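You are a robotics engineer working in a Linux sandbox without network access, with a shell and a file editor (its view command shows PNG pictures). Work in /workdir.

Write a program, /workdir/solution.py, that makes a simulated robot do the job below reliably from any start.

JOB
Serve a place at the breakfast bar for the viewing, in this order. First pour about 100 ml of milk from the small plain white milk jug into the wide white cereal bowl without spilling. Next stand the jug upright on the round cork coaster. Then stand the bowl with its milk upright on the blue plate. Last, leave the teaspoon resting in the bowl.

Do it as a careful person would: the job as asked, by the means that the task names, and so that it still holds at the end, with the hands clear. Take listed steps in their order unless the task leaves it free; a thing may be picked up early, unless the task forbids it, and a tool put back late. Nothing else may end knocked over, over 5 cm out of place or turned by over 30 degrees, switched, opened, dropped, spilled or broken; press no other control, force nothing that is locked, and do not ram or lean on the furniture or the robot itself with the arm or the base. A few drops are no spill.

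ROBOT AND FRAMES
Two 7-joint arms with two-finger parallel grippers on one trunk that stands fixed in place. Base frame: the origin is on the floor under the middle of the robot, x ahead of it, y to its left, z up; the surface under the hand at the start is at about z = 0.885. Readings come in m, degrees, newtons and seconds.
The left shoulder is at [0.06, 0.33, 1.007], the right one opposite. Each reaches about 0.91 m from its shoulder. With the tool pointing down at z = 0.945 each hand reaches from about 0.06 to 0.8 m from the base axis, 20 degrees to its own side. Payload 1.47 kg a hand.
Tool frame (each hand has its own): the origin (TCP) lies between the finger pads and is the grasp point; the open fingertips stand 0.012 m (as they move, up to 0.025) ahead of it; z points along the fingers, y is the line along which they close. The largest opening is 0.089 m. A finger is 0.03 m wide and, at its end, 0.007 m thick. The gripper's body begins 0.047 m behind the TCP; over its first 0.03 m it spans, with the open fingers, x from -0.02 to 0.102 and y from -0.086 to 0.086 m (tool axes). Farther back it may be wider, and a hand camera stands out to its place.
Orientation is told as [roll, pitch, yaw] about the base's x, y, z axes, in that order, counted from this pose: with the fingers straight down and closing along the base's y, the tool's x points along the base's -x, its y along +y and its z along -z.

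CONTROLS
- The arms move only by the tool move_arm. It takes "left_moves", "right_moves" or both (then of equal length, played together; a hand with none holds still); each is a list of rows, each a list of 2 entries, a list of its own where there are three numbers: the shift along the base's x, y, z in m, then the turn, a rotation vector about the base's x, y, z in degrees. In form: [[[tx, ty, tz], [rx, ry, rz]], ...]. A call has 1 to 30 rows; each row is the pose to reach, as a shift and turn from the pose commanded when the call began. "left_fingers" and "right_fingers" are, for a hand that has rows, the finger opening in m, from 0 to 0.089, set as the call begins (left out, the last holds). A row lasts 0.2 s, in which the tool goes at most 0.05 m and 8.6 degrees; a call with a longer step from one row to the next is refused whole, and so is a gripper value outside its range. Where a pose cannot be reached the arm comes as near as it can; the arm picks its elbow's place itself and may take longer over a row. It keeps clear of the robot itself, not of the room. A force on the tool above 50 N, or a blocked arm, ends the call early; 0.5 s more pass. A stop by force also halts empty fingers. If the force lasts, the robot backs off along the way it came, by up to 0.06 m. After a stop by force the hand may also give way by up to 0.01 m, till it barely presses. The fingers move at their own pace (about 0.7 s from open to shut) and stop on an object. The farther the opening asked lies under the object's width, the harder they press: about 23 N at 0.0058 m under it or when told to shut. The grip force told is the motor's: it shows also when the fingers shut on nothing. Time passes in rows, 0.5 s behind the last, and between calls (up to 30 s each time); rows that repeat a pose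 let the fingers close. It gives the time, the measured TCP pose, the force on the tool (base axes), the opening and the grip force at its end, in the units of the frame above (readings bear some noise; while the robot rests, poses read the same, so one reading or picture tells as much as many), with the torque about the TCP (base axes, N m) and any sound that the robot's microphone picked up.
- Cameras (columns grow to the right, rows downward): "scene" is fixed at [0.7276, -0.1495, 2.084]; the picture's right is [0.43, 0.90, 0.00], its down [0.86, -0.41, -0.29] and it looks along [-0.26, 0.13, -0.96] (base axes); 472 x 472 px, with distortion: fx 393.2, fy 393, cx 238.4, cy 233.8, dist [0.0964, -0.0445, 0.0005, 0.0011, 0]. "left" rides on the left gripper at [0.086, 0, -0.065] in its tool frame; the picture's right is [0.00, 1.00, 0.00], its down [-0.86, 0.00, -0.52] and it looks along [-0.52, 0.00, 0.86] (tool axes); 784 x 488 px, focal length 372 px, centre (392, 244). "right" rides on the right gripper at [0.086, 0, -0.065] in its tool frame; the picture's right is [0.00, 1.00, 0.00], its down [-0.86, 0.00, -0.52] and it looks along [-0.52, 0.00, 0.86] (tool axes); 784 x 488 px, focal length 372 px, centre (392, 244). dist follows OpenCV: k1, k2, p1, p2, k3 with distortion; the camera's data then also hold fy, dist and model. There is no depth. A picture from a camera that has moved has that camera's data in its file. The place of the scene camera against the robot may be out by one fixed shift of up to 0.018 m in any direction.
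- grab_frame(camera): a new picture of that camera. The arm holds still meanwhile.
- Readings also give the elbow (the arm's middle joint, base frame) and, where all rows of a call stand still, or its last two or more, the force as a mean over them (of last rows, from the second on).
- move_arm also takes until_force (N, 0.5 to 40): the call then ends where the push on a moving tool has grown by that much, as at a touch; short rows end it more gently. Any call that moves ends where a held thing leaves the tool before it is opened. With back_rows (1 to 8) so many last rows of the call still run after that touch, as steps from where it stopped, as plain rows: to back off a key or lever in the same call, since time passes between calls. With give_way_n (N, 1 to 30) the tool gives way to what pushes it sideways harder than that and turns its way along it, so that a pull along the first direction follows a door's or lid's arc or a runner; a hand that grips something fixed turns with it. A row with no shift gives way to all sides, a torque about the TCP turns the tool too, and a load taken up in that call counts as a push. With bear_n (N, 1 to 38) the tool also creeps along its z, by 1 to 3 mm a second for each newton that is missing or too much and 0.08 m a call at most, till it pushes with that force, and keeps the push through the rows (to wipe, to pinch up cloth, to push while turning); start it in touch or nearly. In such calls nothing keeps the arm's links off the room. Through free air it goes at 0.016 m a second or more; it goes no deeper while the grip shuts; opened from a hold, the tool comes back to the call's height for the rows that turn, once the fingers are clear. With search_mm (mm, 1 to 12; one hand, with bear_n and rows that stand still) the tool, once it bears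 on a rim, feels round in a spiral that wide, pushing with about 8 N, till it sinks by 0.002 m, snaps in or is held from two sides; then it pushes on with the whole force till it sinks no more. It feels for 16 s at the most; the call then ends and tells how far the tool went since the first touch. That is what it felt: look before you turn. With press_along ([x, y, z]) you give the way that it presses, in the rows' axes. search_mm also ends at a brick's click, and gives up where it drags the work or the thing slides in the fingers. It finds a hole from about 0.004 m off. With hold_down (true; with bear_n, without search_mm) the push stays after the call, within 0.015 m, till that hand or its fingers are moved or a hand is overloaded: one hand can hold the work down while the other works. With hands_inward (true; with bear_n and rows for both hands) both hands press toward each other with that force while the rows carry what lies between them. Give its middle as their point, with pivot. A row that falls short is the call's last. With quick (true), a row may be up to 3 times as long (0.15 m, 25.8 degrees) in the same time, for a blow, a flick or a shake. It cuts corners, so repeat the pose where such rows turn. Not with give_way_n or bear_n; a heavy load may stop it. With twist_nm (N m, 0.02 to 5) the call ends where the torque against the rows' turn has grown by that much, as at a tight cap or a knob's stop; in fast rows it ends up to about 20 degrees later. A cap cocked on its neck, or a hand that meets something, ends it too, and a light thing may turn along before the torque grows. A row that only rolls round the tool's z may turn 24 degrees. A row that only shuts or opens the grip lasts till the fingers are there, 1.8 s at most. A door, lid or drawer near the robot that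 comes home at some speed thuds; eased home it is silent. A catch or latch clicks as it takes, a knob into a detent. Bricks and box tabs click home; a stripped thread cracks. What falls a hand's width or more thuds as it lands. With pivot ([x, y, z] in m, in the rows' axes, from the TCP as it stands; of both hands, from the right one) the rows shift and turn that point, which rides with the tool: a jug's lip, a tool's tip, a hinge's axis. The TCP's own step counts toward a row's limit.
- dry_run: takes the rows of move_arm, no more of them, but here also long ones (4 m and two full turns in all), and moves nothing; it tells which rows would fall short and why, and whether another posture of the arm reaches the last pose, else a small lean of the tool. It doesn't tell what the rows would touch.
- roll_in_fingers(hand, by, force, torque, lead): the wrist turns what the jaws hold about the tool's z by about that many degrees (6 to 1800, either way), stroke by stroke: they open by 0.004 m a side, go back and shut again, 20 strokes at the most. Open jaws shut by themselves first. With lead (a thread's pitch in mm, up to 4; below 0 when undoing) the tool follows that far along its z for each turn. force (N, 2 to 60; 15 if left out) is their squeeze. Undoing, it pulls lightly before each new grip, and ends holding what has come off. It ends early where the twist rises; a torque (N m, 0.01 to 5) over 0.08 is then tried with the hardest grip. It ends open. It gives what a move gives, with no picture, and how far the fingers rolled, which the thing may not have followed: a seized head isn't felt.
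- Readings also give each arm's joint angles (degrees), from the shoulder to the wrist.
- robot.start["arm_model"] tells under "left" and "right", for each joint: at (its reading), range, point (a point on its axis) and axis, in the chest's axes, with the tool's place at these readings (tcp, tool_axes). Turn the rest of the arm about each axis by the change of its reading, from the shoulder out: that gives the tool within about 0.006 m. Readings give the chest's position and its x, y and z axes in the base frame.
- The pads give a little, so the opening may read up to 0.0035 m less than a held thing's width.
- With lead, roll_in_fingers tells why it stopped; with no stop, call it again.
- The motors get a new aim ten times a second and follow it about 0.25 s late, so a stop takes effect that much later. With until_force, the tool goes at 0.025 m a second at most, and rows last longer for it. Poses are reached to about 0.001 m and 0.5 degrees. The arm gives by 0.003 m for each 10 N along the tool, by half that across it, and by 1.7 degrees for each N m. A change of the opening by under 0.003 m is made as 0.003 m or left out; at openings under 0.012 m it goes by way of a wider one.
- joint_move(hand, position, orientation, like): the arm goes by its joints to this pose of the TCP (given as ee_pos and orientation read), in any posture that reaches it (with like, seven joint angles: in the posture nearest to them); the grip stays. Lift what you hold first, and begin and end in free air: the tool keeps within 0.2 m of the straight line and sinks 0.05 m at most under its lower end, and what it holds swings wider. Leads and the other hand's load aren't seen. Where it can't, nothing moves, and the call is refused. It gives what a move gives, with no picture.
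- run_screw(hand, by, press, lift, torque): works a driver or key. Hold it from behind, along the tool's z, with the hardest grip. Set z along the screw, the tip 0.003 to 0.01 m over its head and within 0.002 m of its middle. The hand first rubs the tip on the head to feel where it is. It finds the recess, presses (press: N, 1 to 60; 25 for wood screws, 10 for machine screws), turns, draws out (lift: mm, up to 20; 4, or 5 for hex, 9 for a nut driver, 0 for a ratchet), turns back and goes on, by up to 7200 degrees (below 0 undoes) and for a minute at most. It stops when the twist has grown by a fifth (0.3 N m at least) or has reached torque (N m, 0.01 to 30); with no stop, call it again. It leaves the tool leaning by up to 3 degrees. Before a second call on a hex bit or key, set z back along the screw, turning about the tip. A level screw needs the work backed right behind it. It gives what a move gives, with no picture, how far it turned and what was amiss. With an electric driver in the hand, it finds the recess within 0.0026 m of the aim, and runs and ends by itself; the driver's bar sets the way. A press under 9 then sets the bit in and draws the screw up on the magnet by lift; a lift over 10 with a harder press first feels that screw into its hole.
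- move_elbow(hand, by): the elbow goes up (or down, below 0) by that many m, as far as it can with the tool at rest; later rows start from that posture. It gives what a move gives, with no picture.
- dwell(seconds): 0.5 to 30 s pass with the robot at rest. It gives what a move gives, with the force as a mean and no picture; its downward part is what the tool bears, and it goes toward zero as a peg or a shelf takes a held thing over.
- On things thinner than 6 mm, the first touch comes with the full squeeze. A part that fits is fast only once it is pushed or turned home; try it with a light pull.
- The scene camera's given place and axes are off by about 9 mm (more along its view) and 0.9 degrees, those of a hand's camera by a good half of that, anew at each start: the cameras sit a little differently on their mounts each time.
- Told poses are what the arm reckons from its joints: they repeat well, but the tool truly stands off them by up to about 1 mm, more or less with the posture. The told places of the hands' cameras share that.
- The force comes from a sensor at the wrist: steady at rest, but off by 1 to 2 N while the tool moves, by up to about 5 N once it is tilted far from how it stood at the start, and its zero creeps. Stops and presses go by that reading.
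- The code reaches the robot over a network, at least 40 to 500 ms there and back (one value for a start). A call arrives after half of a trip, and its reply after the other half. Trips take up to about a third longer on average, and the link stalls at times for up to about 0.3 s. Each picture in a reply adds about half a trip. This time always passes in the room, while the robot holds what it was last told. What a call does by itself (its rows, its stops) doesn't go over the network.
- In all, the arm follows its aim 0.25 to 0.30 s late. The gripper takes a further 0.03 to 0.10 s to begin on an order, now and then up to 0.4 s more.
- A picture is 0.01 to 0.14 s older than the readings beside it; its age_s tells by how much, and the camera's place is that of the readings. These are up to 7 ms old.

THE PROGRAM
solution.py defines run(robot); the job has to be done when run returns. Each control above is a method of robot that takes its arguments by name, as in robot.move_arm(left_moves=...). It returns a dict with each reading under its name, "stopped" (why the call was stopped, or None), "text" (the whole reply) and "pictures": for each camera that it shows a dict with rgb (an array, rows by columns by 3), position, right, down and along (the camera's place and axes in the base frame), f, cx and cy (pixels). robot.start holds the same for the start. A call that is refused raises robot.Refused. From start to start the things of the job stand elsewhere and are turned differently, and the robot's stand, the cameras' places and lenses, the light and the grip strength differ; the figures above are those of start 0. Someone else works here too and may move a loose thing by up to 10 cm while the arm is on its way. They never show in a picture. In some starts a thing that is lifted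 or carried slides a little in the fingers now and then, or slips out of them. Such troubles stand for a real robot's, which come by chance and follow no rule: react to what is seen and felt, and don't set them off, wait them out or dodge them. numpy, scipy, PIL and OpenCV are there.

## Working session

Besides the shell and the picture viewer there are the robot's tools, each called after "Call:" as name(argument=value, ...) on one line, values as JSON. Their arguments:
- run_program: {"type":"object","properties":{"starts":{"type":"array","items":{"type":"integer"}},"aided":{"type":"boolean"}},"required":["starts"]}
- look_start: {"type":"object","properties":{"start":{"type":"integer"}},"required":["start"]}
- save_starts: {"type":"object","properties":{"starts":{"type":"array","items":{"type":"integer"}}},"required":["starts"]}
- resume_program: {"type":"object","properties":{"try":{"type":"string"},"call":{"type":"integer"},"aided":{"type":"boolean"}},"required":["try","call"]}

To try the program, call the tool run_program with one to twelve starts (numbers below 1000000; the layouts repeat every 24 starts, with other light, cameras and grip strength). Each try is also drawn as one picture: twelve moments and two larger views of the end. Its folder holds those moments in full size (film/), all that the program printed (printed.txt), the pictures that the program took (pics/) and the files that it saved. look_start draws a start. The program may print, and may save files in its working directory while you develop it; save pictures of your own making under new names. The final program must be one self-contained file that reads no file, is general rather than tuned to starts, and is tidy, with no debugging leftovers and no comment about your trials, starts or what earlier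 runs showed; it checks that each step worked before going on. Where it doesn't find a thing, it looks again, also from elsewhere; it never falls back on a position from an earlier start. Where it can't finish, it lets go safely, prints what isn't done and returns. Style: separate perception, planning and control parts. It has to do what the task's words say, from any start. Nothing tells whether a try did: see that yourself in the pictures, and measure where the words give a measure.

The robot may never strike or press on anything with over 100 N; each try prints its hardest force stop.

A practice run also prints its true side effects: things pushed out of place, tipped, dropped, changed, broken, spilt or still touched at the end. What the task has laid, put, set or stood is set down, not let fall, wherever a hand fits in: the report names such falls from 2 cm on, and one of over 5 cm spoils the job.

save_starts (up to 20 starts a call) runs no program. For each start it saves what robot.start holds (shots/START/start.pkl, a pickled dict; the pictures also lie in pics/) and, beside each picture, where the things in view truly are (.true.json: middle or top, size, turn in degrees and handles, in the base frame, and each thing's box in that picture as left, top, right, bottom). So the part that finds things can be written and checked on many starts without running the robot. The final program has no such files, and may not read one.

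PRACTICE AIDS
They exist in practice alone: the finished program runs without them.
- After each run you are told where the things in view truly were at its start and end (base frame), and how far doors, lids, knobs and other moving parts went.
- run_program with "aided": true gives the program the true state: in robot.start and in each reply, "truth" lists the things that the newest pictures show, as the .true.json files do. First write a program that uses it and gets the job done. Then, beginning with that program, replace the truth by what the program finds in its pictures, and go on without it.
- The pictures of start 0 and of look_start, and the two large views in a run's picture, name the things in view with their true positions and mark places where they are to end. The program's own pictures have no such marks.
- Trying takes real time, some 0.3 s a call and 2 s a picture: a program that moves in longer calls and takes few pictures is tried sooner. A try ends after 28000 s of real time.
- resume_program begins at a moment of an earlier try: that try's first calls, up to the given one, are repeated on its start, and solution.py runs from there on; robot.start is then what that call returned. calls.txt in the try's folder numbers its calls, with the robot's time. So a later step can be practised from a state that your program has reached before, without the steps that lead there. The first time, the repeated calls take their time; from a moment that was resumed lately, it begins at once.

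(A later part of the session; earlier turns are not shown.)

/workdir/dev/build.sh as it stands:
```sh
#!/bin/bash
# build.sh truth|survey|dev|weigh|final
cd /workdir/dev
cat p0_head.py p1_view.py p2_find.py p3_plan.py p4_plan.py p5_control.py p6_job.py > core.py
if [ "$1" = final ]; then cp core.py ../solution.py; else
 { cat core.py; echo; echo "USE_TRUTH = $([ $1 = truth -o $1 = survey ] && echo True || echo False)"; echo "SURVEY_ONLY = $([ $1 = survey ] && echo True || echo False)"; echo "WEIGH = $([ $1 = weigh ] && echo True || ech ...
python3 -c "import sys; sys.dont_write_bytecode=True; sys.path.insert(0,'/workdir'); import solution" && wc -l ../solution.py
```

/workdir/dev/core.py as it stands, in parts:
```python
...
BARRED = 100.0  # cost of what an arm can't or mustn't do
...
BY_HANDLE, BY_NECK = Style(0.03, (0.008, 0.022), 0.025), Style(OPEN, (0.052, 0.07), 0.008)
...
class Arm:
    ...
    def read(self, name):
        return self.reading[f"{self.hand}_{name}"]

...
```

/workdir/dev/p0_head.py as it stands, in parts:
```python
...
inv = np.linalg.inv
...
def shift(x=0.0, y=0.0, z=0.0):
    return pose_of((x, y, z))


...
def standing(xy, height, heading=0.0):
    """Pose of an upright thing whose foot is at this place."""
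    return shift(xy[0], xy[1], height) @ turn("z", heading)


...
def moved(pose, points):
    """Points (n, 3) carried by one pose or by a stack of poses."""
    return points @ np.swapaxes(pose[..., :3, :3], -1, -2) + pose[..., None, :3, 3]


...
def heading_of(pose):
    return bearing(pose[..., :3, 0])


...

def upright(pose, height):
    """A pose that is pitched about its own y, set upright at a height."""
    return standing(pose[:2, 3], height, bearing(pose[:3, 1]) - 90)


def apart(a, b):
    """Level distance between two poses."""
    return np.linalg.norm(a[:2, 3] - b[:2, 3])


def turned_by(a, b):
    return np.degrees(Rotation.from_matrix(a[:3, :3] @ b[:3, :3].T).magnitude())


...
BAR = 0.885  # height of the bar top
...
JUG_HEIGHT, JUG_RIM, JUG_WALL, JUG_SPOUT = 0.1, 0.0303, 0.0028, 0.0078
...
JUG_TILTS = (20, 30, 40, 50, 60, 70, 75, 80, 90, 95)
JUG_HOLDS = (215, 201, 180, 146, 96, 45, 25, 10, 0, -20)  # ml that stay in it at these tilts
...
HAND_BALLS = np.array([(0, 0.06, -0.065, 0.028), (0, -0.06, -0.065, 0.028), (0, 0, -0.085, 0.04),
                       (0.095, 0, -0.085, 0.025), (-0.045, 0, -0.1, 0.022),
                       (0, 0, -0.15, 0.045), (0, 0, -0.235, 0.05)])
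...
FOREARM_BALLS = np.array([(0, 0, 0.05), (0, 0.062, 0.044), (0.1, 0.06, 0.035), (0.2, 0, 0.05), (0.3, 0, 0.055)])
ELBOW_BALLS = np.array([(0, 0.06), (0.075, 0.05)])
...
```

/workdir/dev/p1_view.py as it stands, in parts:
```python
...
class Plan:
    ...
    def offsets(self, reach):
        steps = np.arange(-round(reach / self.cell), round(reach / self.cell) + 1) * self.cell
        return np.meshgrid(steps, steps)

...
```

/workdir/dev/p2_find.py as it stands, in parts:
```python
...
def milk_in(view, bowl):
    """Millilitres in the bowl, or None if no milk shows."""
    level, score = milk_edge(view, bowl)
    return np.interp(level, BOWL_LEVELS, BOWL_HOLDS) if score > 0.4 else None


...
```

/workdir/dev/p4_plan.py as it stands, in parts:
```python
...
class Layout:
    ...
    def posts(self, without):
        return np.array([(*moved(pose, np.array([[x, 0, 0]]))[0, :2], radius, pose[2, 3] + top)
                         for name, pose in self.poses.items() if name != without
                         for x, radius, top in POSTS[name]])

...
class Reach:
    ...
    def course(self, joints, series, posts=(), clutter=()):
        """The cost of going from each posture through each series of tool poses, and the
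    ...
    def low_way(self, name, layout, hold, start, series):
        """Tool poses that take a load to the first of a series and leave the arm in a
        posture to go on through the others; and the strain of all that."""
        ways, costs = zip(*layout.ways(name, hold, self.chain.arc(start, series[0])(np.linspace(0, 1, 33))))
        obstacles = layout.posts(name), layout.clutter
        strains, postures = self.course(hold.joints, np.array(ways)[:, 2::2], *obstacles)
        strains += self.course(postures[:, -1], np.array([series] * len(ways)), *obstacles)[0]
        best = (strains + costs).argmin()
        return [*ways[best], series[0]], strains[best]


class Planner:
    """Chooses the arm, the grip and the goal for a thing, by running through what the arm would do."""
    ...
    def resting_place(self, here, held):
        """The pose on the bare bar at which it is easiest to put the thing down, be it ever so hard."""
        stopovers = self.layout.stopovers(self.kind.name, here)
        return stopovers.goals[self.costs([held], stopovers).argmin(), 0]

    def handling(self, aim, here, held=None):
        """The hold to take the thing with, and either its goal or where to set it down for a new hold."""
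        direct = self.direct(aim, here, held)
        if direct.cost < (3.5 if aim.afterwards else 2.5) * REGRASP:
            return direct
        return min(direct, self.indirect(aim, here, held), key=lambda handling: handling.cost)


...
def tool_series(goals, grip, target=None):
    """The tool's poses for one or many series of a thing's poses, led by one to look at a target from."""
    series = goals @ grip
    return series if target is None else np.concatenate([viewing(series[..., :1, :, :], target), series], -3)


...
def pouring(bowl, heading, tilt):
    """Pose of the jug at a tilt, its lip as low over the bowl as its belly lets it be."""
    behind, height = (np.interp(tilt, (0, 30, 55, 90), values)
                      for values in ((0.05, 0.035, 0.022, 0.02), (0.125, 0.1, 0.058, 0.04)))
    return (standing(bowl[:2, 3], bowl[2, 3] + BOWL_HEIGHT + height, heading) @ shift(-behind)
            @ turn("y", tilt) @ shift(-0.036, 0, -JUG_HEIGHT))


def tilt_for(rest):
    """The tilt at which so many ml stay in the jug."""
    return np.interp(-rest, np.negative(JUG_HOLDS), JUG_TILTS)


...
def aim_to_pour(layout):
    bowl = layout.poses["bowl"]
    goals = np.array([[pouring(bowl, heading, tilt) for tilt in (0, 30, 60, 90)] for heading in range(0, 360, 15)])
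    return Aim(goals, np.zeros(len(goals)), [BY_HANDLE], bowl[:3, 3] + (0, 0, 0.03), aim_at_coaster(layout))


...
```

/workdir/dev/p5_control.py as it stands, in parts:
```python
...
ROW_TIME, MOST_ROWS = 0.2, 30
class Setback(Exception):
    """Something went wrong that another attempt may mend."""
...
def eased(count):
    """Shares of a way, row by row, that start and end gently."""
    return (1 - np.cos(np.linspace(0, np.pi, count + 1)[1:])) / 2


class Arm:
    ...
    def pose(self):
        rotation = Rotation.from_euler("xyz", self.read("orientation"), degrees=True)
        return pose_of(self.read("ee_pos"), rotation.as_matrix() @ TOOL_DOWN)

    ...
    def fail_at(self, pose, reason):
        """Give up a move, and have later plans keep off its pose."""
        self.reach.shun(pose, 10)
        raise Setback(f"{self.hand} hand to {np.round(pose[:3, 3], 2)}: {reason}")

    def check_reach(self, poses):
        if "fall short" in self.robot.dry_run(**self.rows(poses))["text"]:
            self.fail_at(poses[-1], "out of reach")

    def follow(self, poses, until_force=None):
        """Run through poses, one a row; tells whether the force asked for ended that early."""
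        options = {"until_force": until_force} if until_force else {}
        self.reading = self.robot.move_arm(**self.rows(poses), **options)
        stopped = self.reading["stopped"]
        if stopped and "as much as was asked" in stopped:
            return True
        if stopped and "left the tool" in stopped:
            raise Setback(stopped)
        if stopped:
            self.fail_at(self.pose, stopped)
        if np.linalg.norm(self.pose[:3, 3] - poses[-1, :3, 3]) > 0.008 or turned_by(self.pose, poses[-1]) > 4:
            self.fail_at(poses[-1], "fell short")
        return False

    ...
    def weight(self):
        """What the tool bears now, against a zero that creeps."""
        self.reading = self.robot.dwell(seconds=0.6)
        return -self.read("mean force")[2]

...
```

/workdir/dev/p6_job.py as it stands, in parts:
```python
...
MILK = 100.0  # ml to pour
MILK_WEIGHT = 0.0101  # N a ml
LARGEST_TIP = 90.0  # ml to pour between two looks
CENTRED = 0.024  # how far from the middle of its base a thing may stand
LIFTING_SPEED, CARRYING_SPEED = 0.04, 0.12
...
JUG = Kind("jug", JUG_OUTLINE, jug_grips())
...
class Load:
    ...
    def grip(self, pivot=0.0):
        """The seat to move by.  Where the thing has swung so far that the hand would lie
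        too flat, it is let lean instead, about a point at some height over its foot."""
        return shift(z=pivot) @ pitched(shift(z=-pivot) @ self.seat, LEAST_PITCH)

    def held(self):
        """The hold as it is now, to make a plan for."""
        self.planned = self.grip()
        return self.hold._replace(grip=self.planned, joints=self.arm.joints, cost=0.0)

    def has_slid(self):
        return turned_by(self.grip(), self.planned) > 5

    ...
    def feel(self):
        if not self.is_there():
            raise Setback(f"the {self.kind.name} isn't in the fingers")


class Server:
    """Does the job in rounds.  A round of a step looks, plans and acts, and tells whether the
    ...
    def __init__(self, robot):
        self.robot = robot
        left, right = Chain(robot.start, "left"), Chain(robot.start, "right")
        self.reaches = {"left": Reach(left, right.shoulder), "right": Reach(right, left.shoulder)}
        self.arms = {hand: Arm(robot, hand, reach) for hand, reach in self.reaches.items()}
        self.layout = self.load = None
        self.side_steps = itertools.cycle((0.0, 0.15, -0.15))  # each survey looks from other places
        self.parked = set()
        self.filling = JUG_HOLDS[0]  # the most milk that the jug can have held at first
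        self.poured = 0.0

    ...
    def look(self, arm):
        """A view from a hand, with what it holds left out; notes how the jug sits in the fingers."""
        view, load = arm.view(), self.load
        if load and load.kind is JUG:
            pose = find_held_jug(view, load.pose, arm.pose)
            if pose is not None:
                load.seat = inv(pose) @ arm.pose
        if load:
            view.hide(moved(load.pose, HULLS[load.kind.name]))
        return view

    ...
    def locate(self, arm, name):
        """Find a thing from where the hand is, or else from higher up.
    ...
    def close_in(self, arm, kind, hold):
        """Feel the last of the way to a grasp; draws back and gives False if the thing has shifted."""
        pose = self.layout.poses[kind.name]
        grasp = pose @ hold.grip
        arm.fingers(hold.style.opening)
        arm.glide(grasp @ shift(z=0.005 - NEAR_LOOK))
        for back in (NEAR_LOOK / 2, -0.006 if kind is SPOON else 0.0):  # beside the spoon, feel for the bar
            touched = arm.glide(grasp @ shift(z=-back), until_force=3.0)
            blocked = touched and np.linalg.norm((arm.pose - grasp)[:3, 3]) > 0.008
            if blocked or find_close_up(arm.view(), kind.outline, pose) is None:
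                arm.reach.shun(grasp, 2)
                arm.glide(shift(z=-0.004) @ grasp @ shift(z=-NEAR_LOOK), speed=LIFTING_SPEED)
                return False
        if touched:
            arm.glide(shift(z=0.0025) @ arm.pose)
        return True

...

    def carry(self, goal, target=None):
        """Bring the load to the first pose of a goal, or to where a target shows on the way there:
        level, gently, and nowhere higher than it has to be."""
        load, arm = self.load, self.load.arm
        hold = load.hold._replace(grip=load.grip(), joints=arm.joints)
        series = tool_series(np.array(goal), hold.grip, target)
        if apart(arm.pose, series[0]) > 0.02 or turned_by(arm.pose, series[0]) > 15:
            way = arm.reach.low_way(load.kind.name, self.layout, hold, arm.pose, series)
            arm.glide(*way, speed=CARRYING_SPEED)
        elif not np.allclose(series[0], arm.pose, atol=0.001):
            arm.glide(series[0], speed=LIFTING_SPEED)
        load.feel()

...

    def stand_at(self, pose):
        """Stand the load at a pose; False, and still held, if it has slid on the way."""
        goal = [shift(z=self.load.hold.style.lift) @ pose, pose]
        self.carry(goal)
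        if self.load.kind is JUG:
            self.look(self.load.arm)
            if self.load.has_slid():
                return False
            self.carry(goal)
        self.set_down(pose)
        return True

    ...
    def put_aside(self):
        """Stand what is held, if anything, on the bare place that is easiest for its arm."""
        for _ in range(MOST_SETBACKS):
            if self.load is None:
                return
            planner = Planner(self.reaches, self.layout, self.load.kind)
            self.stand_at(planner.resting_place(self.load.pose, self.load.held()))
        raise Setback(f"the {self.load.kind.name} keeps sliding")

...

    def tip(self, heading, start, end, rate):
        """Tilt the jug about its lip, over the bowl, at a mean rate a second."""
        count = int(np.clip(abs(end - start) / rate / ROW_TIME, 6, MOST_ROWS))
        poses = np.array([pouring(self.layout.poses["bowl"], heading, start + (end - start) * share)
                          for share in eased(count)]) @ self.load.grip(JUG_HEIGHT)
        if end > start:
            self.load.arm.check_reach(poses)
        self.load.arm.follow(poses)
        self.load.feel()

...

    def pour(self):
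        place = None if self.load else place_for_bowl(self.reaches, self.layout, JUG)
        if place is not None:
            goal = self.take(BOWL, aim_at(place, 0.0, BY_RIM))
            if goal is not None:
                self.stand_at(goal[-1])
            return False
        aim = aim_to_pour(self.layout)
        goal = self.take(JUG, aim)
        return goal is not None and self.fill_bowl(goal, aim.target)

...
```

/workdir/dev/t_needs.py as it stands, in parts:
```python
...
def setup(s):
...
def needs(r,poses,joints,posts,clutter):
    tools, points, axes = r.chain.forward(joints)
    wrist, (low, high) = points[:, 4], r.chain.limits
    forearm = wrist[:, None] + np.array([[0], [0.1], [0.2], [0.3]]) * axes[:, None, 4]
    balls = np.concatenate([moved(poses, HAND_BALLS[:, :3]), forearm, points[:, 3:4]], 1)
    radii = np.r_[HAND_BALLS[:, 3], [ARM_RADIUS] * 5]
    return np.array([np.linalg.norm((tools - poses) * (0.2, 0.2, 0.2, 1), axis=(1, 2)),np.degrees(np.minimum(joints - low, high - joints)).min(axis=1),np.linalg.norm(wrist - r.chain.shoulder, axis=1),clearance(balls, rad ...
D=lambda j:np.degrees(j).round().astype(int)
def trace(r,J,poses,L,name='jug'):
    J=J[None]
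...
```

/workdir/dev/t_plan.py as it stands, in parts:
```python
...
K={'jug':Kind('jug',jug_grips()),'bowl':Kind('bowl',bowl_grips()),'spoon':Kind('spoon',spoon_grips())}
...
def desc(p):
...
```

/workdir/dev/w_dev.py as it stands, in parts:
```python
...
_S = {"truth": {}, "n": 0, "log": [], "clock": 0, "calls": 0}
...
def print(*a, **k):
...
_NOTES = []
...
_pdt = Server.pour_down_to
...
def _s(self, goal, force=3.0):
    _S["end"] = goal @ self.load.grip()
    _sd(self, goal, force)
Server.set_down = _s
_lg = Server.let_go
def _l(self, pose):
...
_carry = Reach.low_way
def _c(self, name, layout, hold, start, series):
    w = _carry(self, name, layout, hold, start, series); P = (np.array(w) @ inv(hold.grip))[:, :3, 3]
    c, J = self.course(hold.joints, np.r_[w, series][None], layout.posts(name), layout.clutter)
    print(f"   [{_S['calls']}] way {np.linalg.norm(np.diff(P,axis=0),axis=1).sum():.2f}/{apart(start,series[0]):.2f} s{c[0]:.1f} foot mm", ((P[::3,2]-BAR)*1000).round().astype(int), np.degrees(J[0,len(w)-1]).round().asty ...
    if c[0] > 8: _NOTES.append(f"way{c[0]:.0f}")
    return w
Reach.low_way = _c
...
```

```bash
cd /workdir/dev; export OMP_NUM_THREADS=1 OPENBLAS_NUM_THREADS=1; python3 - <<'E'
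s=open('t_needs.py').read()
a=s.index("    forearm = "); b=s.index("    return np.array([np.linalg")
s=s[:a]+'''    balls = np.concatenate([moved(poses, HAND_BALLS[:, :3]), points[:, 4:5] + FOREARM_BALLS[:, :2] @ axes[:, 4:6], points[:, 3:4] + ELBOW_BALLS[:, :1] @ axes[:, 3:4]], 1)
    radii = np.r_[HAND_BALLS[:, -1], FOREARM_BALLS[:, -1], ELBOW_BALLS[:, -1]]
'''+s[b:]
open('t_needs.py','w').write(s)
E
cat > t_dbg.py <<'E'
from t_needs import *
R,L=setup(7); L.poses['bowl']=standing((0.64,-0.18),BAR); aim=aim_to_pour(L); here=L.poses['jug']
p=Planner(R,L,K['jug']).handling(aim,here); h=p.hold; r=R[h.hand]; print(desc(p),D(h.joints))
ser=tool_series(p.goal,h.grip,aim.target); a=shift(z=.025)@here@h.grip
trace(r,h.joints,[a,*ser],L)
w,c=r.low_way('jug',L,h,a,ser); print(c)
trace(r,h.joints,[*w[::2],*ser],L)
E
python3 t_dbg.py
```

```text
l(p18,-90)c4.5 [ 41  81 -53  33 -15  21  73]
[ 0.88 -0.02  0.97] tw29 [ 40  79 -51  32 -14  23  70] m0.0001 l35 w0.65 r0.17 b0.054 p0.061 c0.089
[ 0.52 -0.11  1.05] tw14 [112  18 -77 123 -41  -6  59] m0.0000 l58 w0.42 r0.14 b0.155 p0.155 c0.372
[ 0.56 -0.31  1.04] tw22 [ 90  54 -59  81 -23  -4  69] m0.0000 l64 w0.57 r0.11 b0.122 p0.087 c0.470
[ 0.57 -0.3   1.07] tw43 [ 83  48 -48  85 -13 -15  78] m0.0000 l70 w0.56 r0.13 b0.147 p0.083 c0.442
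[ 0.58 -0.27  1.08] tw64 [ 69  43 -32  90  -9 -30  90] m0.0000 l65 w0.54 r0.13 b0.116 p0.057 c0.374
[ 0.61 -0.23  1.1 ] tw87 [ 55  42 -18  91 -10 -44 109] m0.0000 l51 w0.54 r0.13 b0.089 p0.055 c0.321
2.5782120550034917
[ 0.88 -0.02  1.04] tw29 [ 36  76 -47  23 -11  30  61] m0.0025 l26 w0.65 r0.17 b0.097 p0.118 c0.125
[ 0.85 -0.02  1.03] tw28 [ 45  64 -40  48 -26  20  68] m0.0183 l51 w0.63 r0.15 b0.111 p0.100 c0.132
[ 0.82 -0.03  1.  ] tw27 [ 56  60 -52  69 -33   7  81] m0.0000 l58 w0.60 r0.15 b0.082 p0.071 c0.137
[ 0.79 -0.03  0.97] tw26 [ 63  60 -58  79 -35   0  86] m0.0000 l58 w0.57 r0.14 b0.059 p0.038 c0.148
[ 0.76 -0.04  0.97] tw25 [ 69  57 -61  86 -37  -4  88] m0.0000 l61 w0.55 r0.14 b0.061 p0.025 c0.167
[ 0.73 -0.04  0.97] tw24 [ 74  56 -65  93 -38  -8  89] m0.0000 l62 w0.53 r0.14 b0.063 p0.019 c0.185
[ 0.71 -0.05  0.97] tw23 [ 79  54 -68  98 -39 -11  89] m0.0000 l64 w0.51 r0.14 b0.064 p0.019 c0.203
[ 0.68 -0.05  0.97] tw22 [ 83  53 -70 103 -40 -14  89] m0.0000 l65 w0.50 r0.14 b0.066 p0.020 c0.220
[ 0.66 -0.06  0.97] tw21 [ 87  52 -72 107 -41 -16  89] m0.0000 l66 w0.48 r0.13 b0.068 p0.023 c0.238
[ 0.64 -0.06  0.97] tw20 [ 91  50 -74 111 -42 -18  88] m0.0000 l68 w0.47 r0.12 b0.069 p0.029 c0.255
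[ 0.62 -0.07  0.97] tw19 [ 94  49 -76 114 -43 -20  87] m0.0000 l67 w0.46 r0.11 b0.071 p0.039 c0.271
[ 0.6  -0.07  0.97] tw18 [ 97  47 -77 116 -44 -21  87] m0.0000 l65 w0.45 r0.10 b0.073 p0.050 c0.287
[ 0.58 -0.08  0.98] tw17 [100  44 -78 118 -46 -21  86] m0.0000 l63 w0.44 r0.10 b0.081 p0.067 c0.304
[ 0.56 -0.09  1.  ] tw16 [103  38 -78 119 -51 -18  84] m0.0000 l62 w0.43 r0.11 b0.101 p0.091 c0.321
[ 0.55 -0.09  1.02] tw16 [106  30 -78 120 -55 -14  82] m0.0000 l61 w0.43 r0.13 b0.120 p0.115 c0.339
[ 0.53 -0.1   1.03] tw15 [108  23 -77 120 -59  -9  80] m0.0000 l61 w0.43 r0.13 b0.139 p0.136 c0.356
[ 0.52 -0.11  1.05] tw14 [107  15 -72 119 -60  -4  75] m0.0000 l62 w0.43 r0.14 b0.155 p0.155 c0.372
[ 0.52 -0.11  1.05] tw14 [107  15 -72 119 -60  -4  75] m0.0000 l62 w0.43 r0.14 b0.155 p0.155 c0.372
[ 0.56 -0.31  1.04] tw22 [ 87  52 -56  79 -40  -2  84] m0.0000 l66 w0.57 r0.12 b0.122 p0.087 c0.470
[ 0.57 -0.3   1.07] tw43 [ 83  49 -53  83 -28 -15  95] m0.0000 l69 w0.56 r0.13 b0.147 p0.083 c0.452
[ 0.58 -0.27  1.08] tw64 [ 75  47 -45  89 -17 -31 106] m0.0000 l64 w0.55 r0.13 b0.124 p0.057 c0.376
[ 0.61 -0.23  1.1 ] tw87 [ 64  45 -33  90 -12 -45 122] m0.0000 l50 w0.54 r0.13 b0.096 p0.055 c0.317
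```

```bash
cd /workdir/dev; export OMP_NUM_THREADS=1 OPENBLAS_NUM_THREADS=1; python3 - <<'E'
def sub(f,a,b):
    s=open(f).read(); assert s.count(a)==1,(f,a,s.count(a)); open(f,'w').write(s.replace(a,b))
sub('p4_plan.py','''        obstacles = layout.posts(name), layout.clutter
        strains, postures = self.course(hold.joints, np.array(ways)[:, 2::2], *obstacles)
''','''        obstacles, marks = (layout.posts(name), layout.clutter), np.array(ways)[:, ::2]
        level = marks[:, 0, 2, 3] < start[2, 3] + 0.005
        marks[level, 0] = marks[level, 1]  # where the arm already is doesn't count
        strains, postures = self.course(hold.joints, marks, *obstacles)
''')
s=open('p6_job.py').read()
a=s.index('    def tip(self'); b=s.index('    def pour(self):')
s=s[:a]+'''    def tip(self, heading, end, rate):
        """Tilt the jug about its lip, over the bowl, at a mean rate a second."""
        load = self.load
        start = np.degrees(np.arcsin(-load.pose[2, 0]))
        count = int(np.clip(abs(end - start) / rate / ROW_TIME, 6, MOST_ROWS))
        poses = np.array([pouring(self.layout.poses["bowl"], heading, start + (end - start) * share)
                          for share in eased(count)]) @ load.grip(JUG_HEIGHT)
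        gap = load.arm.gap
        if end > start:
            load.arm.check_reach(poses)
        load.arm.follow(poses)
        load.feel()
        if abs(load.arm.gap - gap) > 0.0002:  # the jug has sagged in the fingers
            self.look(load.arm)
        self.rest = min(self.rest, np.interp(pitch_of(load.pose), JUG_TILTS, JUG_HOLDS))

    def pour_out(self, goal, amount):
        """Tip the jug so far that no more than some ml can run out, and back; False if it has slid before."""
        arm, heading = self.load.arm, heading_of(goal[0])
        brim, tilt = tilt_for(self.rest), tilt_for(self.rest - amount)
        self.carry(goal)
        before = arm.weight()
        self.look(arm)
        if self.load.has_slid():
            return False
        self.tip(heading, min(brim, tilt - 6), 18)
        for stage in (tilt - 5, tilt):
            self.tip(heading, stage, 6)
        self.robot.dwell(seconds=2.0)
        self.tip(heading, 0, 18)
        self.poured += max(before - arm.weight(), 0) / MILK_WEIGHT
        return True

    def fill_bowl(self, goal, target):
        """Tip the jug further each time and measure in between; False where a new plan is needed."""
        while True:
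            self.carry(goal, target)
            view = self.locate(self.load.arm, "bowl")
            if view is None:
                return False
            self.poured = milk_in(view, self.layout.poses["bowl"]) or self.poured
            empty = self.rest < JUG_HOLDS[-1] + 5
            if self.poured > MILK - (15 if empty else 8):
                return True
            if empty:
                raise Setback(f"the jug gives no more than {self.poured:.0f} ml")
            if self.load.arm.gap < LOOSE_HANDLE:
                self.put_aside()
                return False
            if not self.pour_out(goal, min(MILK - self.poured, LARGEST_TIP)):
                return False

'''+s[b:]
s=s.replace("start = np.degrees(np.arcsin(-load.pose[2, 0]))","start = pitch_of(load.pose)")
s=s.replace('''        self.filling = JUG_HOLDS[0]  # the most milk that the jug can have held at first
''','''        self.rest = JUG_HOLDS[0]  # the most milk that can still be in the jug
''')
s=s.replace('''CENTRED = 0.024''','''LOOSE_HANDLE = 0.0125  # gap of the fingers at which the jug has sagged too far to pour
CENTRED = 0.024''')
s=s.replace('''            if pose is not None:
                load.seat = inv(pose) @ arm.pose
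''','''            if pose is not None and (turned_by(pose, load.pose) > 2.5 or distance(pose, load.pose) > 0.003):
                load.seat = inv(pose) @ arm.pose
''')
s=s.replace('''    def carry(self, goal, target=None):''','''    def carry(self, goal, target=None, insist=False):''')
s=s.replace('''            way = arm.reach.low_way(load.kind.name, self.layout, hold, arm.pose, series)
''','''            way, strain = arm.reach.low_way(load.kind.name, self.layout, hold, arm.pose, series)
            if strain >= BARRED and not insist:
                arm.fail_at(series[0], "no way there")
''')
s=s.replace('''    def stand_at(self, pose):''','''    def stand_at(self, pose, insist=False):''')
s=s.replace('''        self.carry(goal)
        if self.load.kind is JUG:''','''        self.carry(goal, insist=insist)
        if self.load.kind is JUG:''')
s=s.replace('''            self.stand_at(planner.resting_place(self.load.pose, self.load.held()))''','''            self.stand_at(planner.resting_place(self.load.pose, self.load.held()), insist=True)''')
s=s.replace("np.linalg.norm((arm.pose - grasp)[:3, 3]) > 0.008","distance(arm.pose, grasp) > 0.008")
open('p6_job.py','w').write(s)
sub('p5_control.py',"np.linalg.norm(self.pose[:3, 3] - poses[-1, :3, 3]) > 0.008","distance(self.pose, poses[-1]) > 0.008")
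sub('p0_head.py','''def upright(pose, height):''','''def pitch_of(pose):
    """How far a pose is tipped forward, about its own y."""
    return np.degrees(np.arctan2(-pose[2, 0], pose[2, 2]))


def upright(pose, height):''')
sub('p0_head.py','''def apart(a, b):''','''def distance(a, b):
    return np.linalg.norm(a[:3, 3] - b[:3, 3])


def apart(a, b):''')
s=open('w_dev.py').read()
a=s.index('_pdt = '); b=s.index('_map = ')
s=s[:a]+'''_pdt = Server.pour_out
def _pd(self, goal, amount):
    p0, r0 = self.poured, self.rest; r = _pdt(self, goal, amount)
    print(f"   [{_S['calls']}] TIP {amount:.0f} rest {r0:.0f}->{self.rest:.0f} weighed {self.poured-p0:.0f}"); _NOTES.append(f"r{self.rest:.0f}w{self.poured-p0:.0f}" if r else "slid"); return r
Server.pour_out = _pd
'''+s[b:]
s=s.replace("w = _carry(self, name, layout, hold, start, series);","w, c0 = _carry(self, name, layout, hold, start, series);").replace('''    if c[0] > 8: _NOTES.append(f"way{c[0]:.0f}")
    return w''','''    if c[0] > 8: _NOTES.append(f"way{c[0]:.0f}")
    return w, c0''')
s=s.replace('''    _S["end"] = goal @ self.load.grip()
''','''    if self.load.hold.style is not BY_HANDLE: _S["end"] = goal @ self.load.grip()
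''')
s=s.replace('''_lg = Server.let_go''','''_uh = Server.unhook
def _u(self, pose):
    arm = self.load.arm; print(f"   [{_S['calls']}] unhook dz {(arm.pose[2,3]-(pose@self.load.grip())[2,3])*1000:.1f} gap {arm.gap}"); return _uh(self, pose)
Server.unhook = _u
_lg = Server.let_go''')
open('w_dev.py','w').write(s)
E
grep -n "distance = \|distance)" p1_view.py p2_find.py; ./build.sh dev; timeout 560 python3 t_plan.py plan5.png 7 22 20 2>&1 | sort -n | cut -c1-250
```

```text
p1_view.py:115:        distance = np.hypot(*self.offsets(outer))
2034 ../solution.py
7 BOWL(0.64,-0.18) l(p18,-90)c4.5[0.41 s3.6]  |CO l(p18,-90)c0.5[0.10 s0.6]  |B r(p70,-40)c0.3[0.48 s0.4]  |S l(p75,0)c1.3[0.38 s0.4]  6s
20 l(p18,90)c11.7[0.62 s3.2]  |CO l(p18,90)c3.5[0.20 s3.4]  |B r(p70,-60)c0.2[0.40 s0.2]  |S l(p90,180)c0.7[0.43 s0.5]  12s
22 l(p24,90)c14.2[0.58 s1.3]  |CO l(p24,90)c9.4stop(0.81,-0.04,-90)[0.58 s0.4] r(p18,90)c2.5[0.31 s1.1]  |B r(p70,-80)c0.2[0.44 s0.2]  |S l(p90,180)c1.1[0.38 s0.6]  32s
```

```bash
cd /workdir/dev; python3 - <<'E'
s=open('p1_view.py').read()
s=s.replace('''        distance = np.hypot(*self.offsets(outer))
        return (distance >= inner) & (distance <= outer)''','''        radius = np.hypot(*self.offsets(outer))
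        return (radius >= inner) & (radius <= outer)''')
open('p1_view.py','w').write(s)
E
./build.sh dev
```

```text
2034 ../solution.py
```

Call:
run_program(starts=[5,6,7,0,2,22], aided=true)

```text
start 5: the program ran to its end; ended at 682 s after 281 calls; force stops 0; side effects: none; picture: runs/030_start5/film.png
truly, at the start (base frame, m): milk jug middle [0.755, -0.033, 0.935], turned 123.0 degrees; cereal bowl middle [0.43, -0.267, 0.919], turned 140.0 degrees; coaster middle [0.783, -0.204, 0.888], turned 155.0 degrees; side plate middle [0.45, 0.015, 0.903], turned -90.0 degrees; teaspoon middle [0.384, 0.366, 0.892], turned -92.0 degrees; dinner plate middle [0.45, 0.015, 0.899], turned -90.0 degrees; round place mat middle [0.45, 0.015, 0.886], turned -90.0 degrees
truly, at the end (base frame, m): milk jug middle [0.782, -0.184, 0.941], turned 83.0 degrees; cereal bowl middle [0.454, 0.014, 0.932], turned -176.0 degrees; coaster middle [0.783, -0.204, 0.888], turned 155.0 degrees; side plate middle [0.45, 0.015, 0.903], turned -90.0 degrees; teaspoon middle [0.478, -0.003, 0.946], turned 161.0 degrees
truly, parts that move: tap lever turns from 0 (shut) to 50 (open) degrees: 0 at the start, 0 to 0 on the way, 0 at the end
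Setback: stopped in row 1 (left hand): the held thing left the tool; the commanded pose is now the measured one
Setback: the spoon isn't where it should be
Setback: can't find the spoon
Setback: the spoon isn't where it should be
Setback: can't find the spoon
Setback: the spoon isn't where it should be
Setback: can't find the spoon
Setback: the spoon isn't where it should be
Not done: leave the spoon in the bowl
swing9 [L4] gap-jug15.6>14.4 held@9:turn8 [h3] held@10:turn5 ml0/0.03 r124w28 ml15/0.74 r38w95 ml102/0.78 [h2] streak0.08 spoon@51:miss0.21 spoon@52:miss0.27 swing12 spoon@68:miss0.22 spoon@69:miss0.27 swing9 spoon@85:miss0.22 spoon@86:miss0.28
clock 682.2 calls 281 pics 86 cpu 261

start 6: the program ran to its end; ended at 316 s after 165 calls; force stops 0; side effects: none; picture: runs/030_start6/film.png
truly, at the start (base frame, m): milk jug middle [0.911, 0.14, 0.935], turned 41.0 degrees; cereal bowl middle [0.404, -0.247, 0.919], turned -65.0 degrees; coaster middle [0.882, -0.043, 0.888], turned -86.0 degrees; side plate middle [0.5, 0.115, 0.903], turned -90.0 degrees; teaspoon middle [0.528, 0.582, 0.892], turned -20.0 degrees; dinner plate middle [0.5, 0.115, 0.899], turned -90.0 degrees; round place mat middle [0.5, 0.115, 0.886], turned -90.0 degrees
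truly, at the end (base frame, m): milk jug middle [0.888, -0.028, 0.941], turned 73.0 degrees; cereal bowl middle [0.502, 0.113, 0.932], turned -48.0 degrees; coaster middle [0.882, -0.043, 0.888], turned -86.0 degrees; side plate middle [0.5, 0.115, 0.903], turned -90.0 degrees; teaspoon middle [0.512, 0.146, 0.946], turned -106.0 degrees
truly, parts that move: tap lever turns from 0 (shut) to 50 (open) degrees: 0 at the start, 0 to 0 on the way, 0 at the end
Done, with about 102 ml of milk in the bowl
swing11 [L11stop] held@9:turn7 [h7stop] [L4] ml0/0.04 gap-jug15.6>14.4 held@16:turn7 slid [h3] held@17:turn4 ml0/0.07 r125w0 ml19/0.73 r43w99 ml102/0.80 [h2] streak0.29
clock 315.9 calls 165 pics 38 cpu 55

start 7: the program ran to its end; ended at 323 s after 177 calls; force stops 0; side effects: none; picture: runs/030_start7/film.png
truly, at the start (base frame, m): milk jug middle [0.877, 0.027, 0.935], turned -84.0 degrees; cereal bowl middle [0.205, 0.004, 0.919], turned 56.0 degrees; coaster middle [0.589, -0.309, 0.888], turned 32.0 degrees; side plate middle [0.576, 0.223, 0.903], turned -135.0 degrees; teaspoon middle [0.785, 0.376, 0.892], turned -5.0 degrees; dinner plate middle [0.576, 0.223, 0.899], turned -135.0 degrees; round place mat middle [0.576, 0.223, 0.886], turned -135.0 degrees
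truly, at the end (base frame, m): milk jug middle [0.571, -0.314, 0.941], turned -154.0 degrees; cereal bowl middle [0.576, 0.224, 0.932], turned 56.0 degrees; coaster middle [0.589, -0.309, 0.888], turned 32.0 degrees; side plate middle [0.576, 0.223, 0.903], turned -135.0 degrees; teaspoon middle [0.545, 0.231, 0.946], turned -14.0 degrees
truly, parts that move: tap lever turns from 0 (shut) to 50 (open) degrees: 0 at the start, 0 to 0 on the way, 0 at the end
Done, with about 106 ml of milk in the bowl
[bowl] bowl@6:moved61 [bowl] close-bowl@10:0.52 [L5] gap-jug14.8>14.3 held@15:miss0.46 [h1] held@16:turn7 [h2] ml0/0.09 r125w2 held@19:turn8 ml13/0.64 r35w93 [h2] ml106/0.80 [h1] gap-jug13.7>12.9 held@24:turn4 [h1] close-bowl@33:0.54 streak0.30
clock 323.4 calls 177 pics 41 cpu 48

start 0: the program ran to its end; ended at 329 s after 167 calls; force stops 0; side effects: none; picture: runs/030_start0/film.png
truly, at the start (base frame, m): milk jug middle [0.768, -0.227, 0.935], turned -141.0 degrees; cereal bowl middle [0.538, -0.346, 0.919], turned 100.0 degrees; coaster middle [0.861, 0.002, 0.888], turned -7.0 degrees; side plate middle [0.45, 0.065, 0.903], turned -90.0 degrees; teaspoon middle [0.469, 0.489, 0.892], turned 156.0 degrees; dinner plate middle [0.45, 0.065, 0.899], turned -90.0 degrees; round place mat middle [0.45, 0.065, 0.886], turned -90.0 degrees
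truly, at the end (base frame, m): milk jug middle [0.853, -0.016, 0.941], turned -99.0 degrees; cereal bowl middle [0.451, 0.064, 0.932], turned 159.0 degrees; coaster middle [0.861, 0.002, 0.888], turned -7.0 degrees; side plate middle [0.45, 0.065, 0.903], turned -90.0 degrees; teaspoon middle [0.481, 0.047, 0.947], turned 150.0 degrees
Done, with about 102 ml of milk in the bowl
[L3] gap-jug16.0>14.8 held@9:turn17 [h3] ml0/0.10 r124w0 ml0/0.13 slid [h3] ml0/0.12 gap-jug14.0>13.3 held@17:turn7 r31w108 [h3] ml89/0.82 r15w54 ml102/0.82 [h2] close-bowl@30:0.51 streak0.41
clock 328.5 calls 167 pics 38 cpu 44

start 2: the program ran to its end; ended at 268 s after 141 calls; force stops 0; side effects: none; picture: runs/030_start2/film.png
truly, at the start (base frame, m): milk jug middle [0.683, 0.126, 0.935], turned -163.0 degrees; cereal bowl middle [0.568, -0.252, 0.919], turned -43.0 degrees; coaster middle [0.921, -0.199, 0.888], turned -8.0 degrees; side plate middle [0.4, 0.065, 0.903], turned -90.0 degrees; teaspoon middle [0.382, 0.368, 0.892], turned 86.0 degrees; dinner plate middle [0.4, 0.065, 0.899], turned -90.0 degrees; round place mat middle [0.4, 0.065, 0.886], turned -90.0 degrees
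truly, at the end (base frame, m): milk jug middle [0.917, -0.182, 0.941], turned 97.0 degrees; cereal bowl middle [0.397, 0.065, 0.932], turned 1.0 degrees; coaster middle [0.921, -0.199, 0.888], turned -8.0 degrees; side plate middle [0.4, 0.065, 0.903], turned -90.0 degrees; teaspoon middle [0.406, 0.032, 0.946], turned 105.0 degrees
truly, parts that move: tap lever turns from 0 (shut) to 50 (open) degrees: 0 at the start, 0 to 0 on the way, 0 at the end
Done, with about 96 ml of milk in the bowl
swing11 [R4] gap-jug15.6>14.8 held@9:turn13 [h5] ml0/0.09 r124w20 ml17/0.72 r42w94 held@15:turn8 [h6] ml96/0.80 [h5] close-bowl@25:0.55 streak0.69
clock 268.1 calls 141 pics 33 cpu 37

start 22: the program ran to its end; ended at 361 s after 187 calls; force stops 0; side effects: milk jug tipped; spilled 42 ml or g; something was spilt; picture: runs/030_start22/film.png
truly, at the start (base frame, m): milk jug middle [0.821, -0.027, 0.935], turned 65.0 degrees; cereal bowl middle [0.525, -0.397, 0.919], turned -161.0 degrees; coaster middle [0.82, -0.234, 0.888], turned -36.0 degrees; side plate middle [0.5, 0.015, 0.903], turned -90.0 degrees; teaspoon middle [0.585, 0.367, 0.892], turned -83.0 degrees; round place mat middle [0.5, 0.705, 0.887], turned -90.0 degrees; teacup middle [0.745, 0.46, 0.92], turned 110.0 degrees
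truly, at the end (base frame, m): milk jug middle [0.793, -0.074, 0.914], turned 74.0 degrees; cereal bowl middle [0.525, -0.397, 0.919], turned -161.0 degrees; coaster middle [0.82, -0.234, 0.888], turned -36.0 degrees; side plate middle [0.5, 0.016, 0.903], turned -90.0 degrees; teaspoon middle [0.585, 0.367, 0.892], turned -83.0 degrees; tea bag middle [0.88, 0.218, 0.894]; teacup middle [0.745, 0.25, 0.92], turned -110.0 degrees; dinner plate middle [0.499, 0.015, 0.899], turned -91.0 degrees; round place mat middle [0.5, 0.015, 0.886], turned -90.0 degrees; teapot lid middle [0.86, 0.353, 0.992], turned -90.0 degrees; tea tray middle [0.81, 0.355, 0.893], turned -90.0 degrees; teapot middle [0.86, 0.355, 0.936], turned -90.0 degrees; teacup middle [0.745, 0.46, 0.92], turned 110.0 degrees
Setback: left hand to [ 0.66 -0.1   0.95]: out of reach
Setback: left hand to [ 0.62 -0.14  0.95]: out of reach
Setback: left hand to [ 0.62 -0.14  0.95]: out of reach
Setback: left hand to [ 0.74 -0.02  0.96]: fell short
Setback: nothing bears the jug
Setback: nothing bears the jug
Setback: nothing bears the jug
Setback: nothing bears the jug
Setback: nothing bears the jug
Setback: nothing bears the jug
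Setback: nothing bears the jug
Setback: nothing bears the jug
Setback: nothing bears the jug
Setback: nothing bears the jug
Setback: nothing bears the jug
Setback: nothing bears the jug
Not done: take the hands clear
Not done: stand the jug on the coaster
Not done: stand the bowl on the plate
Not done: leave the spoon in the bowl
swing21 swing9 [L14] gap-jug16.7>16.1 held@9:turn5 [h13] ml0/0.08 r124w6 gap-jug16.1>14.9 held@12:turn7 [h13] ml10/0.50 r34w100 ml91/0.81 r24w18 ml96/0.80 [h13stop] [h9stop] held@19:miss0.34 [h19stop] held@20:miss0.41 [h20stop] held@21:miss0.29 close-jug@22:0.15 way113 held@23:miss0.13 [h9stop] held@24:miss0.06 [h7stop] held@25:miss0.12 [h7stop] held@26:miss0.05 held@27:miss0.06 held@28:miss0.11 held@29:miss0.11 held@30:miss0.04 held@31:miss0.13 held@32:miss0.11 held@33:miss0.04 held@34:miss0.05
clock 360.6 calls 187 pics 34 cpu 81
```

```bash
cd /workdir; grep -v "err \[" runs/030_start22/detail.txt | cut -c1-250 | sed -n 1,75p
```

```text
   [2] SWING [ 17.   0.   3.  73. -12.  73.  20.] [-3.5, 0.4, 24.0, 72.8, -12.7, 73.1, 20.5]
   [7] SWING [ 17.   0.   3.  73. -12.  73.  20.] [9.0, 0.6, 11.4, 72.4, -12.5, 73.4, 20.2]
   map 97 279
[10] t=20 PLAN jug left pitch 24 skew 90 cost 14.1 goal (0.5863,-0.3366,0.978) h-135
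   [21] pic7 close jug 0.89 d0.4 true-exp [-1.5  0.  -1.5] -0 tilt 0
   [23] pic8 close jug 0.81 d0.6 true-exp [-1.5  0.  -1.5] -0 tilt 0
   [24] shut gap 0.0170 force 26.6 F [-1.8, -1.3, 5.7] z 0.9516
   [25] way 0.58/0.52 s1.5 foot mm [25 25 25 25 25 48 48 48 25 25 50 98] [113  40 -59  98  58   7 -20]
   [28] GAP ('jug', 0.0167) -> 0.0161
   [29] pic9 in hand s0.81 turn [-4.  3.  2.] tilt 12 true 12
   pic9 held jug tilt 12/12 off [  6.  -8. -11.] gap 0.0161
[29] t=87 PLAN jug left pitch 20 skew 87 cost 13.2 goal (0.5853,-0.3371,0.979) h-135
   [31] pic10 in hand s0.83 turn [-3.  1.  1.] tilt 15 true 13
   pic10 held jug tilt 13/15 off [ 10. -11. -14.] gap 0.0161
   pic10 MILK None [0.0115 0.0841]
   [31] way 0.21/0.19 s1.1 foot mm [102  98  93  93  93  93  93  93  94  94  94  94] [ 39  50  23  71  34 -16 -45]
   [35] pic11 in hand s0.84 turn [-1.  1.  2.] tilt 2 true 1
   pic11 held jug tilt 1/0 off [ 0. -2. -4.] gap 0.0161
   [44] TIP 90 rest 215->124 weighed 6
   [44] way 0.21/0.19 s1.2 foot mm [ 95  95  94  94  94  94  94  94  94  94  95 101] [ 99  30 -41 101  45  -1 -18]
   [46] GAP ('jug', 0.0161) -> 0.0149
   [47] pic12 in hand s0.85 turn [-6.  3.  1.] tilt 21 true 18
   pic12 held jug tilt 18/21 off [ 12. -20. -22.] gap 0.0149
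[47] t=121 PLAN jug left pitch 11 skew 84 cost 13.1 goal (0.5849,-0.3363,0.980) h-135
   [49] pic13 in hand s0.87 turn [1. 1. 2.] tilt 20 true 18
   pic13 held jug tilt 18/21 off [ 13. -19. -20.] gap 0.0149
   pic13 MILK 9.916666666666668 [0.0115 0.5034]
   [49] way 0.21/0.19 s1.0 foot mm [104  95  95  95  94  94  94  94  94  94  95  95] [ 32  55  31  74  12 -25 -29]
   [53] pic14 in hand s0.84 turn [-0.  1.  0.] tilt 1 true 3
   pic14 held jug tilt 3/0 off [ 3. -6. -6.] gap 0.0149
   [62] TIP 90 rest 124->34 weighed 100
   [62] way 0.21/0.19 s1.3 foot mm [ 95  94  94  94  94  94  94  94  95  95  95 105] [ 95  27 -36 102  43  -2 -17]
   [65] pic15 in hand s0.86 turn [-0.  1.  1.] tilt 22 true 19
   pic15 held jug tilt 19/21 off [ 13. -18. -21.] gap 0.0149
   pic15 MILK 90.8000000000001 [0.0275 0.8092]
   [65] way 0.21/0.19 s0.9 foot mm [105  96  95  95  95  94  94  94  94  94  95  95] [ 34  54  26  74   8 -24 -21]
   [69] pic16 in hand s0.84 turn [-2.  2.  1.] tilt 3 true 1
   pic16 held jug tilt 1/3 off [ 2. -9. -5.] gap 0.0149
   [78] TIP 9 rest 34->24 weighed 18
   [78] way 0.21/0.19 s1.1 foot mm [ 95  95  95  95  95  95  95  95  96  96  97 107] [ 88  25 -29 104  30  -3  -7]
   [81] pic17 in hand s0.85 turn [-0. -0.  1.] tilt 24 true 21
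   pic17 held jug tilt 21/24 off [ 13. -21. -22.] gap 0.0149
   pic17 MILK 95.93750000000011 [0.0283 0.8032]
[81] t=185 PLAN jug left pitch 11 skew 83 cost 12.9 stop (0.7100,-0.1400,0.885) h-45
   [81] way 0.43/0.30 s4.5 foot mm [107  72  73  27  25  25  25  25  25  25  25  25] [  76   98 -108   46   33   73   87]
   [85] pic18 in hand s0.92 turn [ 1. -1.  0.] tilt 2 true 1
   pic18 held jug tilt 1/3 off [10.  4. -4.] gap 0.0149
   [87] unhook dz 3.4 gap 0.0149
   DRY left hand would fall short: row 15, 16 (row 15: the arm is stretched; short by 0.003 m and 2.0 degrees; no clear posture reaches the last pose from here; it does with the tool turned by [-4.0, -4.0, -14.0] degrees about the base axes)
Setback: left hand to [ 0.66 -0.1   0.95]: out of reach
[90] t=203 PLAN jug left pitch 11 skew 83 cost 9.0 stop (0.6700,-0.1800,0.885) h-45
   [90] way 0.09/0.06 s3.9 foot mm [38 44 49 54 60 63 62 58 53 47 42 25] [  74   94 -107   33   28   83   91]
   [93] pic19 in hand s0.34 MISS true 49
   pic19 held jug tilt 49/2 off [ -1.   9. -44.] gap 0.0301
   [95] unhook dz 31.0 gap 0.0301
   DRY left hand would fall short: row 7, 8, 9, 10, 11, 12, 13, 14, 15, 16 (row 7: the arm is stretched; short by 0.004 m and 2.0 degrees; no clear posture reaches the last pose from here; it does with the tool turned by [8.0, -21.0, -20.0] degrees a
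Setback: left hand to [ 0.62 -0.14  0.95]: out of reach
[97] t=212 PLAN jug left pitch 11 skew 83 cost 18.6 stop (0.6700,-0.1800,0.885) h-45
   [99] pic20 in hand s0.41 MISS true 48
   pic20 held jug tilt 48/2 off [ -0.   8. -43.] gap 0.0301
   [101] unhook dz 30.0 gap 0.0301
   DRY left hand would fall short: row 7, 8, 9, 10, 11, 12, 13, 14, 15, 16 (row 7: the arm is stretched; short by 0.004 m and 2.0 degrees; no clear posture reaches the last pose from here; it does with the tool turned by [9.0, -21.0, -19.0] degrees a
Setback: left hand to [ 0.62 -0.14  0.95]: out of reach
[103] t=220 PLAN jug left pitch 11 skew 83 cost 19.6 stop (0.8129,-0.0442,0.885) h-45
   [103] way 0.22/0.20 s3.2 foot mm [31 26 29 28 28 28 28 27 27 27 25 25] [  65   96 -102   48   29   59   85]
   [106] pic21 in hand s0.29 MISS true 96
   pic21 held jug tilt 96/3 off [-49. -31. -57.] gap 0.0301
   [109] unhook dz 17.3 gap 0.0301
   [112] pic22 close jug 0.15 MISS true-exp [-12.  -57.7 -31. ] -43 tilt 95
Setback: left hand to [ 0.74 -0.02  0.96]: fell short
   [115] way 0.27/0.24 s113.1 foot mm [25 25 25 25 26 26 26 26 26 26 25 25] [ 53  85 -88  23  21  77  81]
   [118] pic23 in hand s0.13 MISS true 76
   pic23 held jug tilt 76/2 off [ 68. 148. -37.] gap 0.0301
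Setback: nothing bears the jug
[122] t=250 PLAN jug left pitch 11 skew 83 cost 8.6 stop (0.8129,-0.0442,0.885) h-90
```

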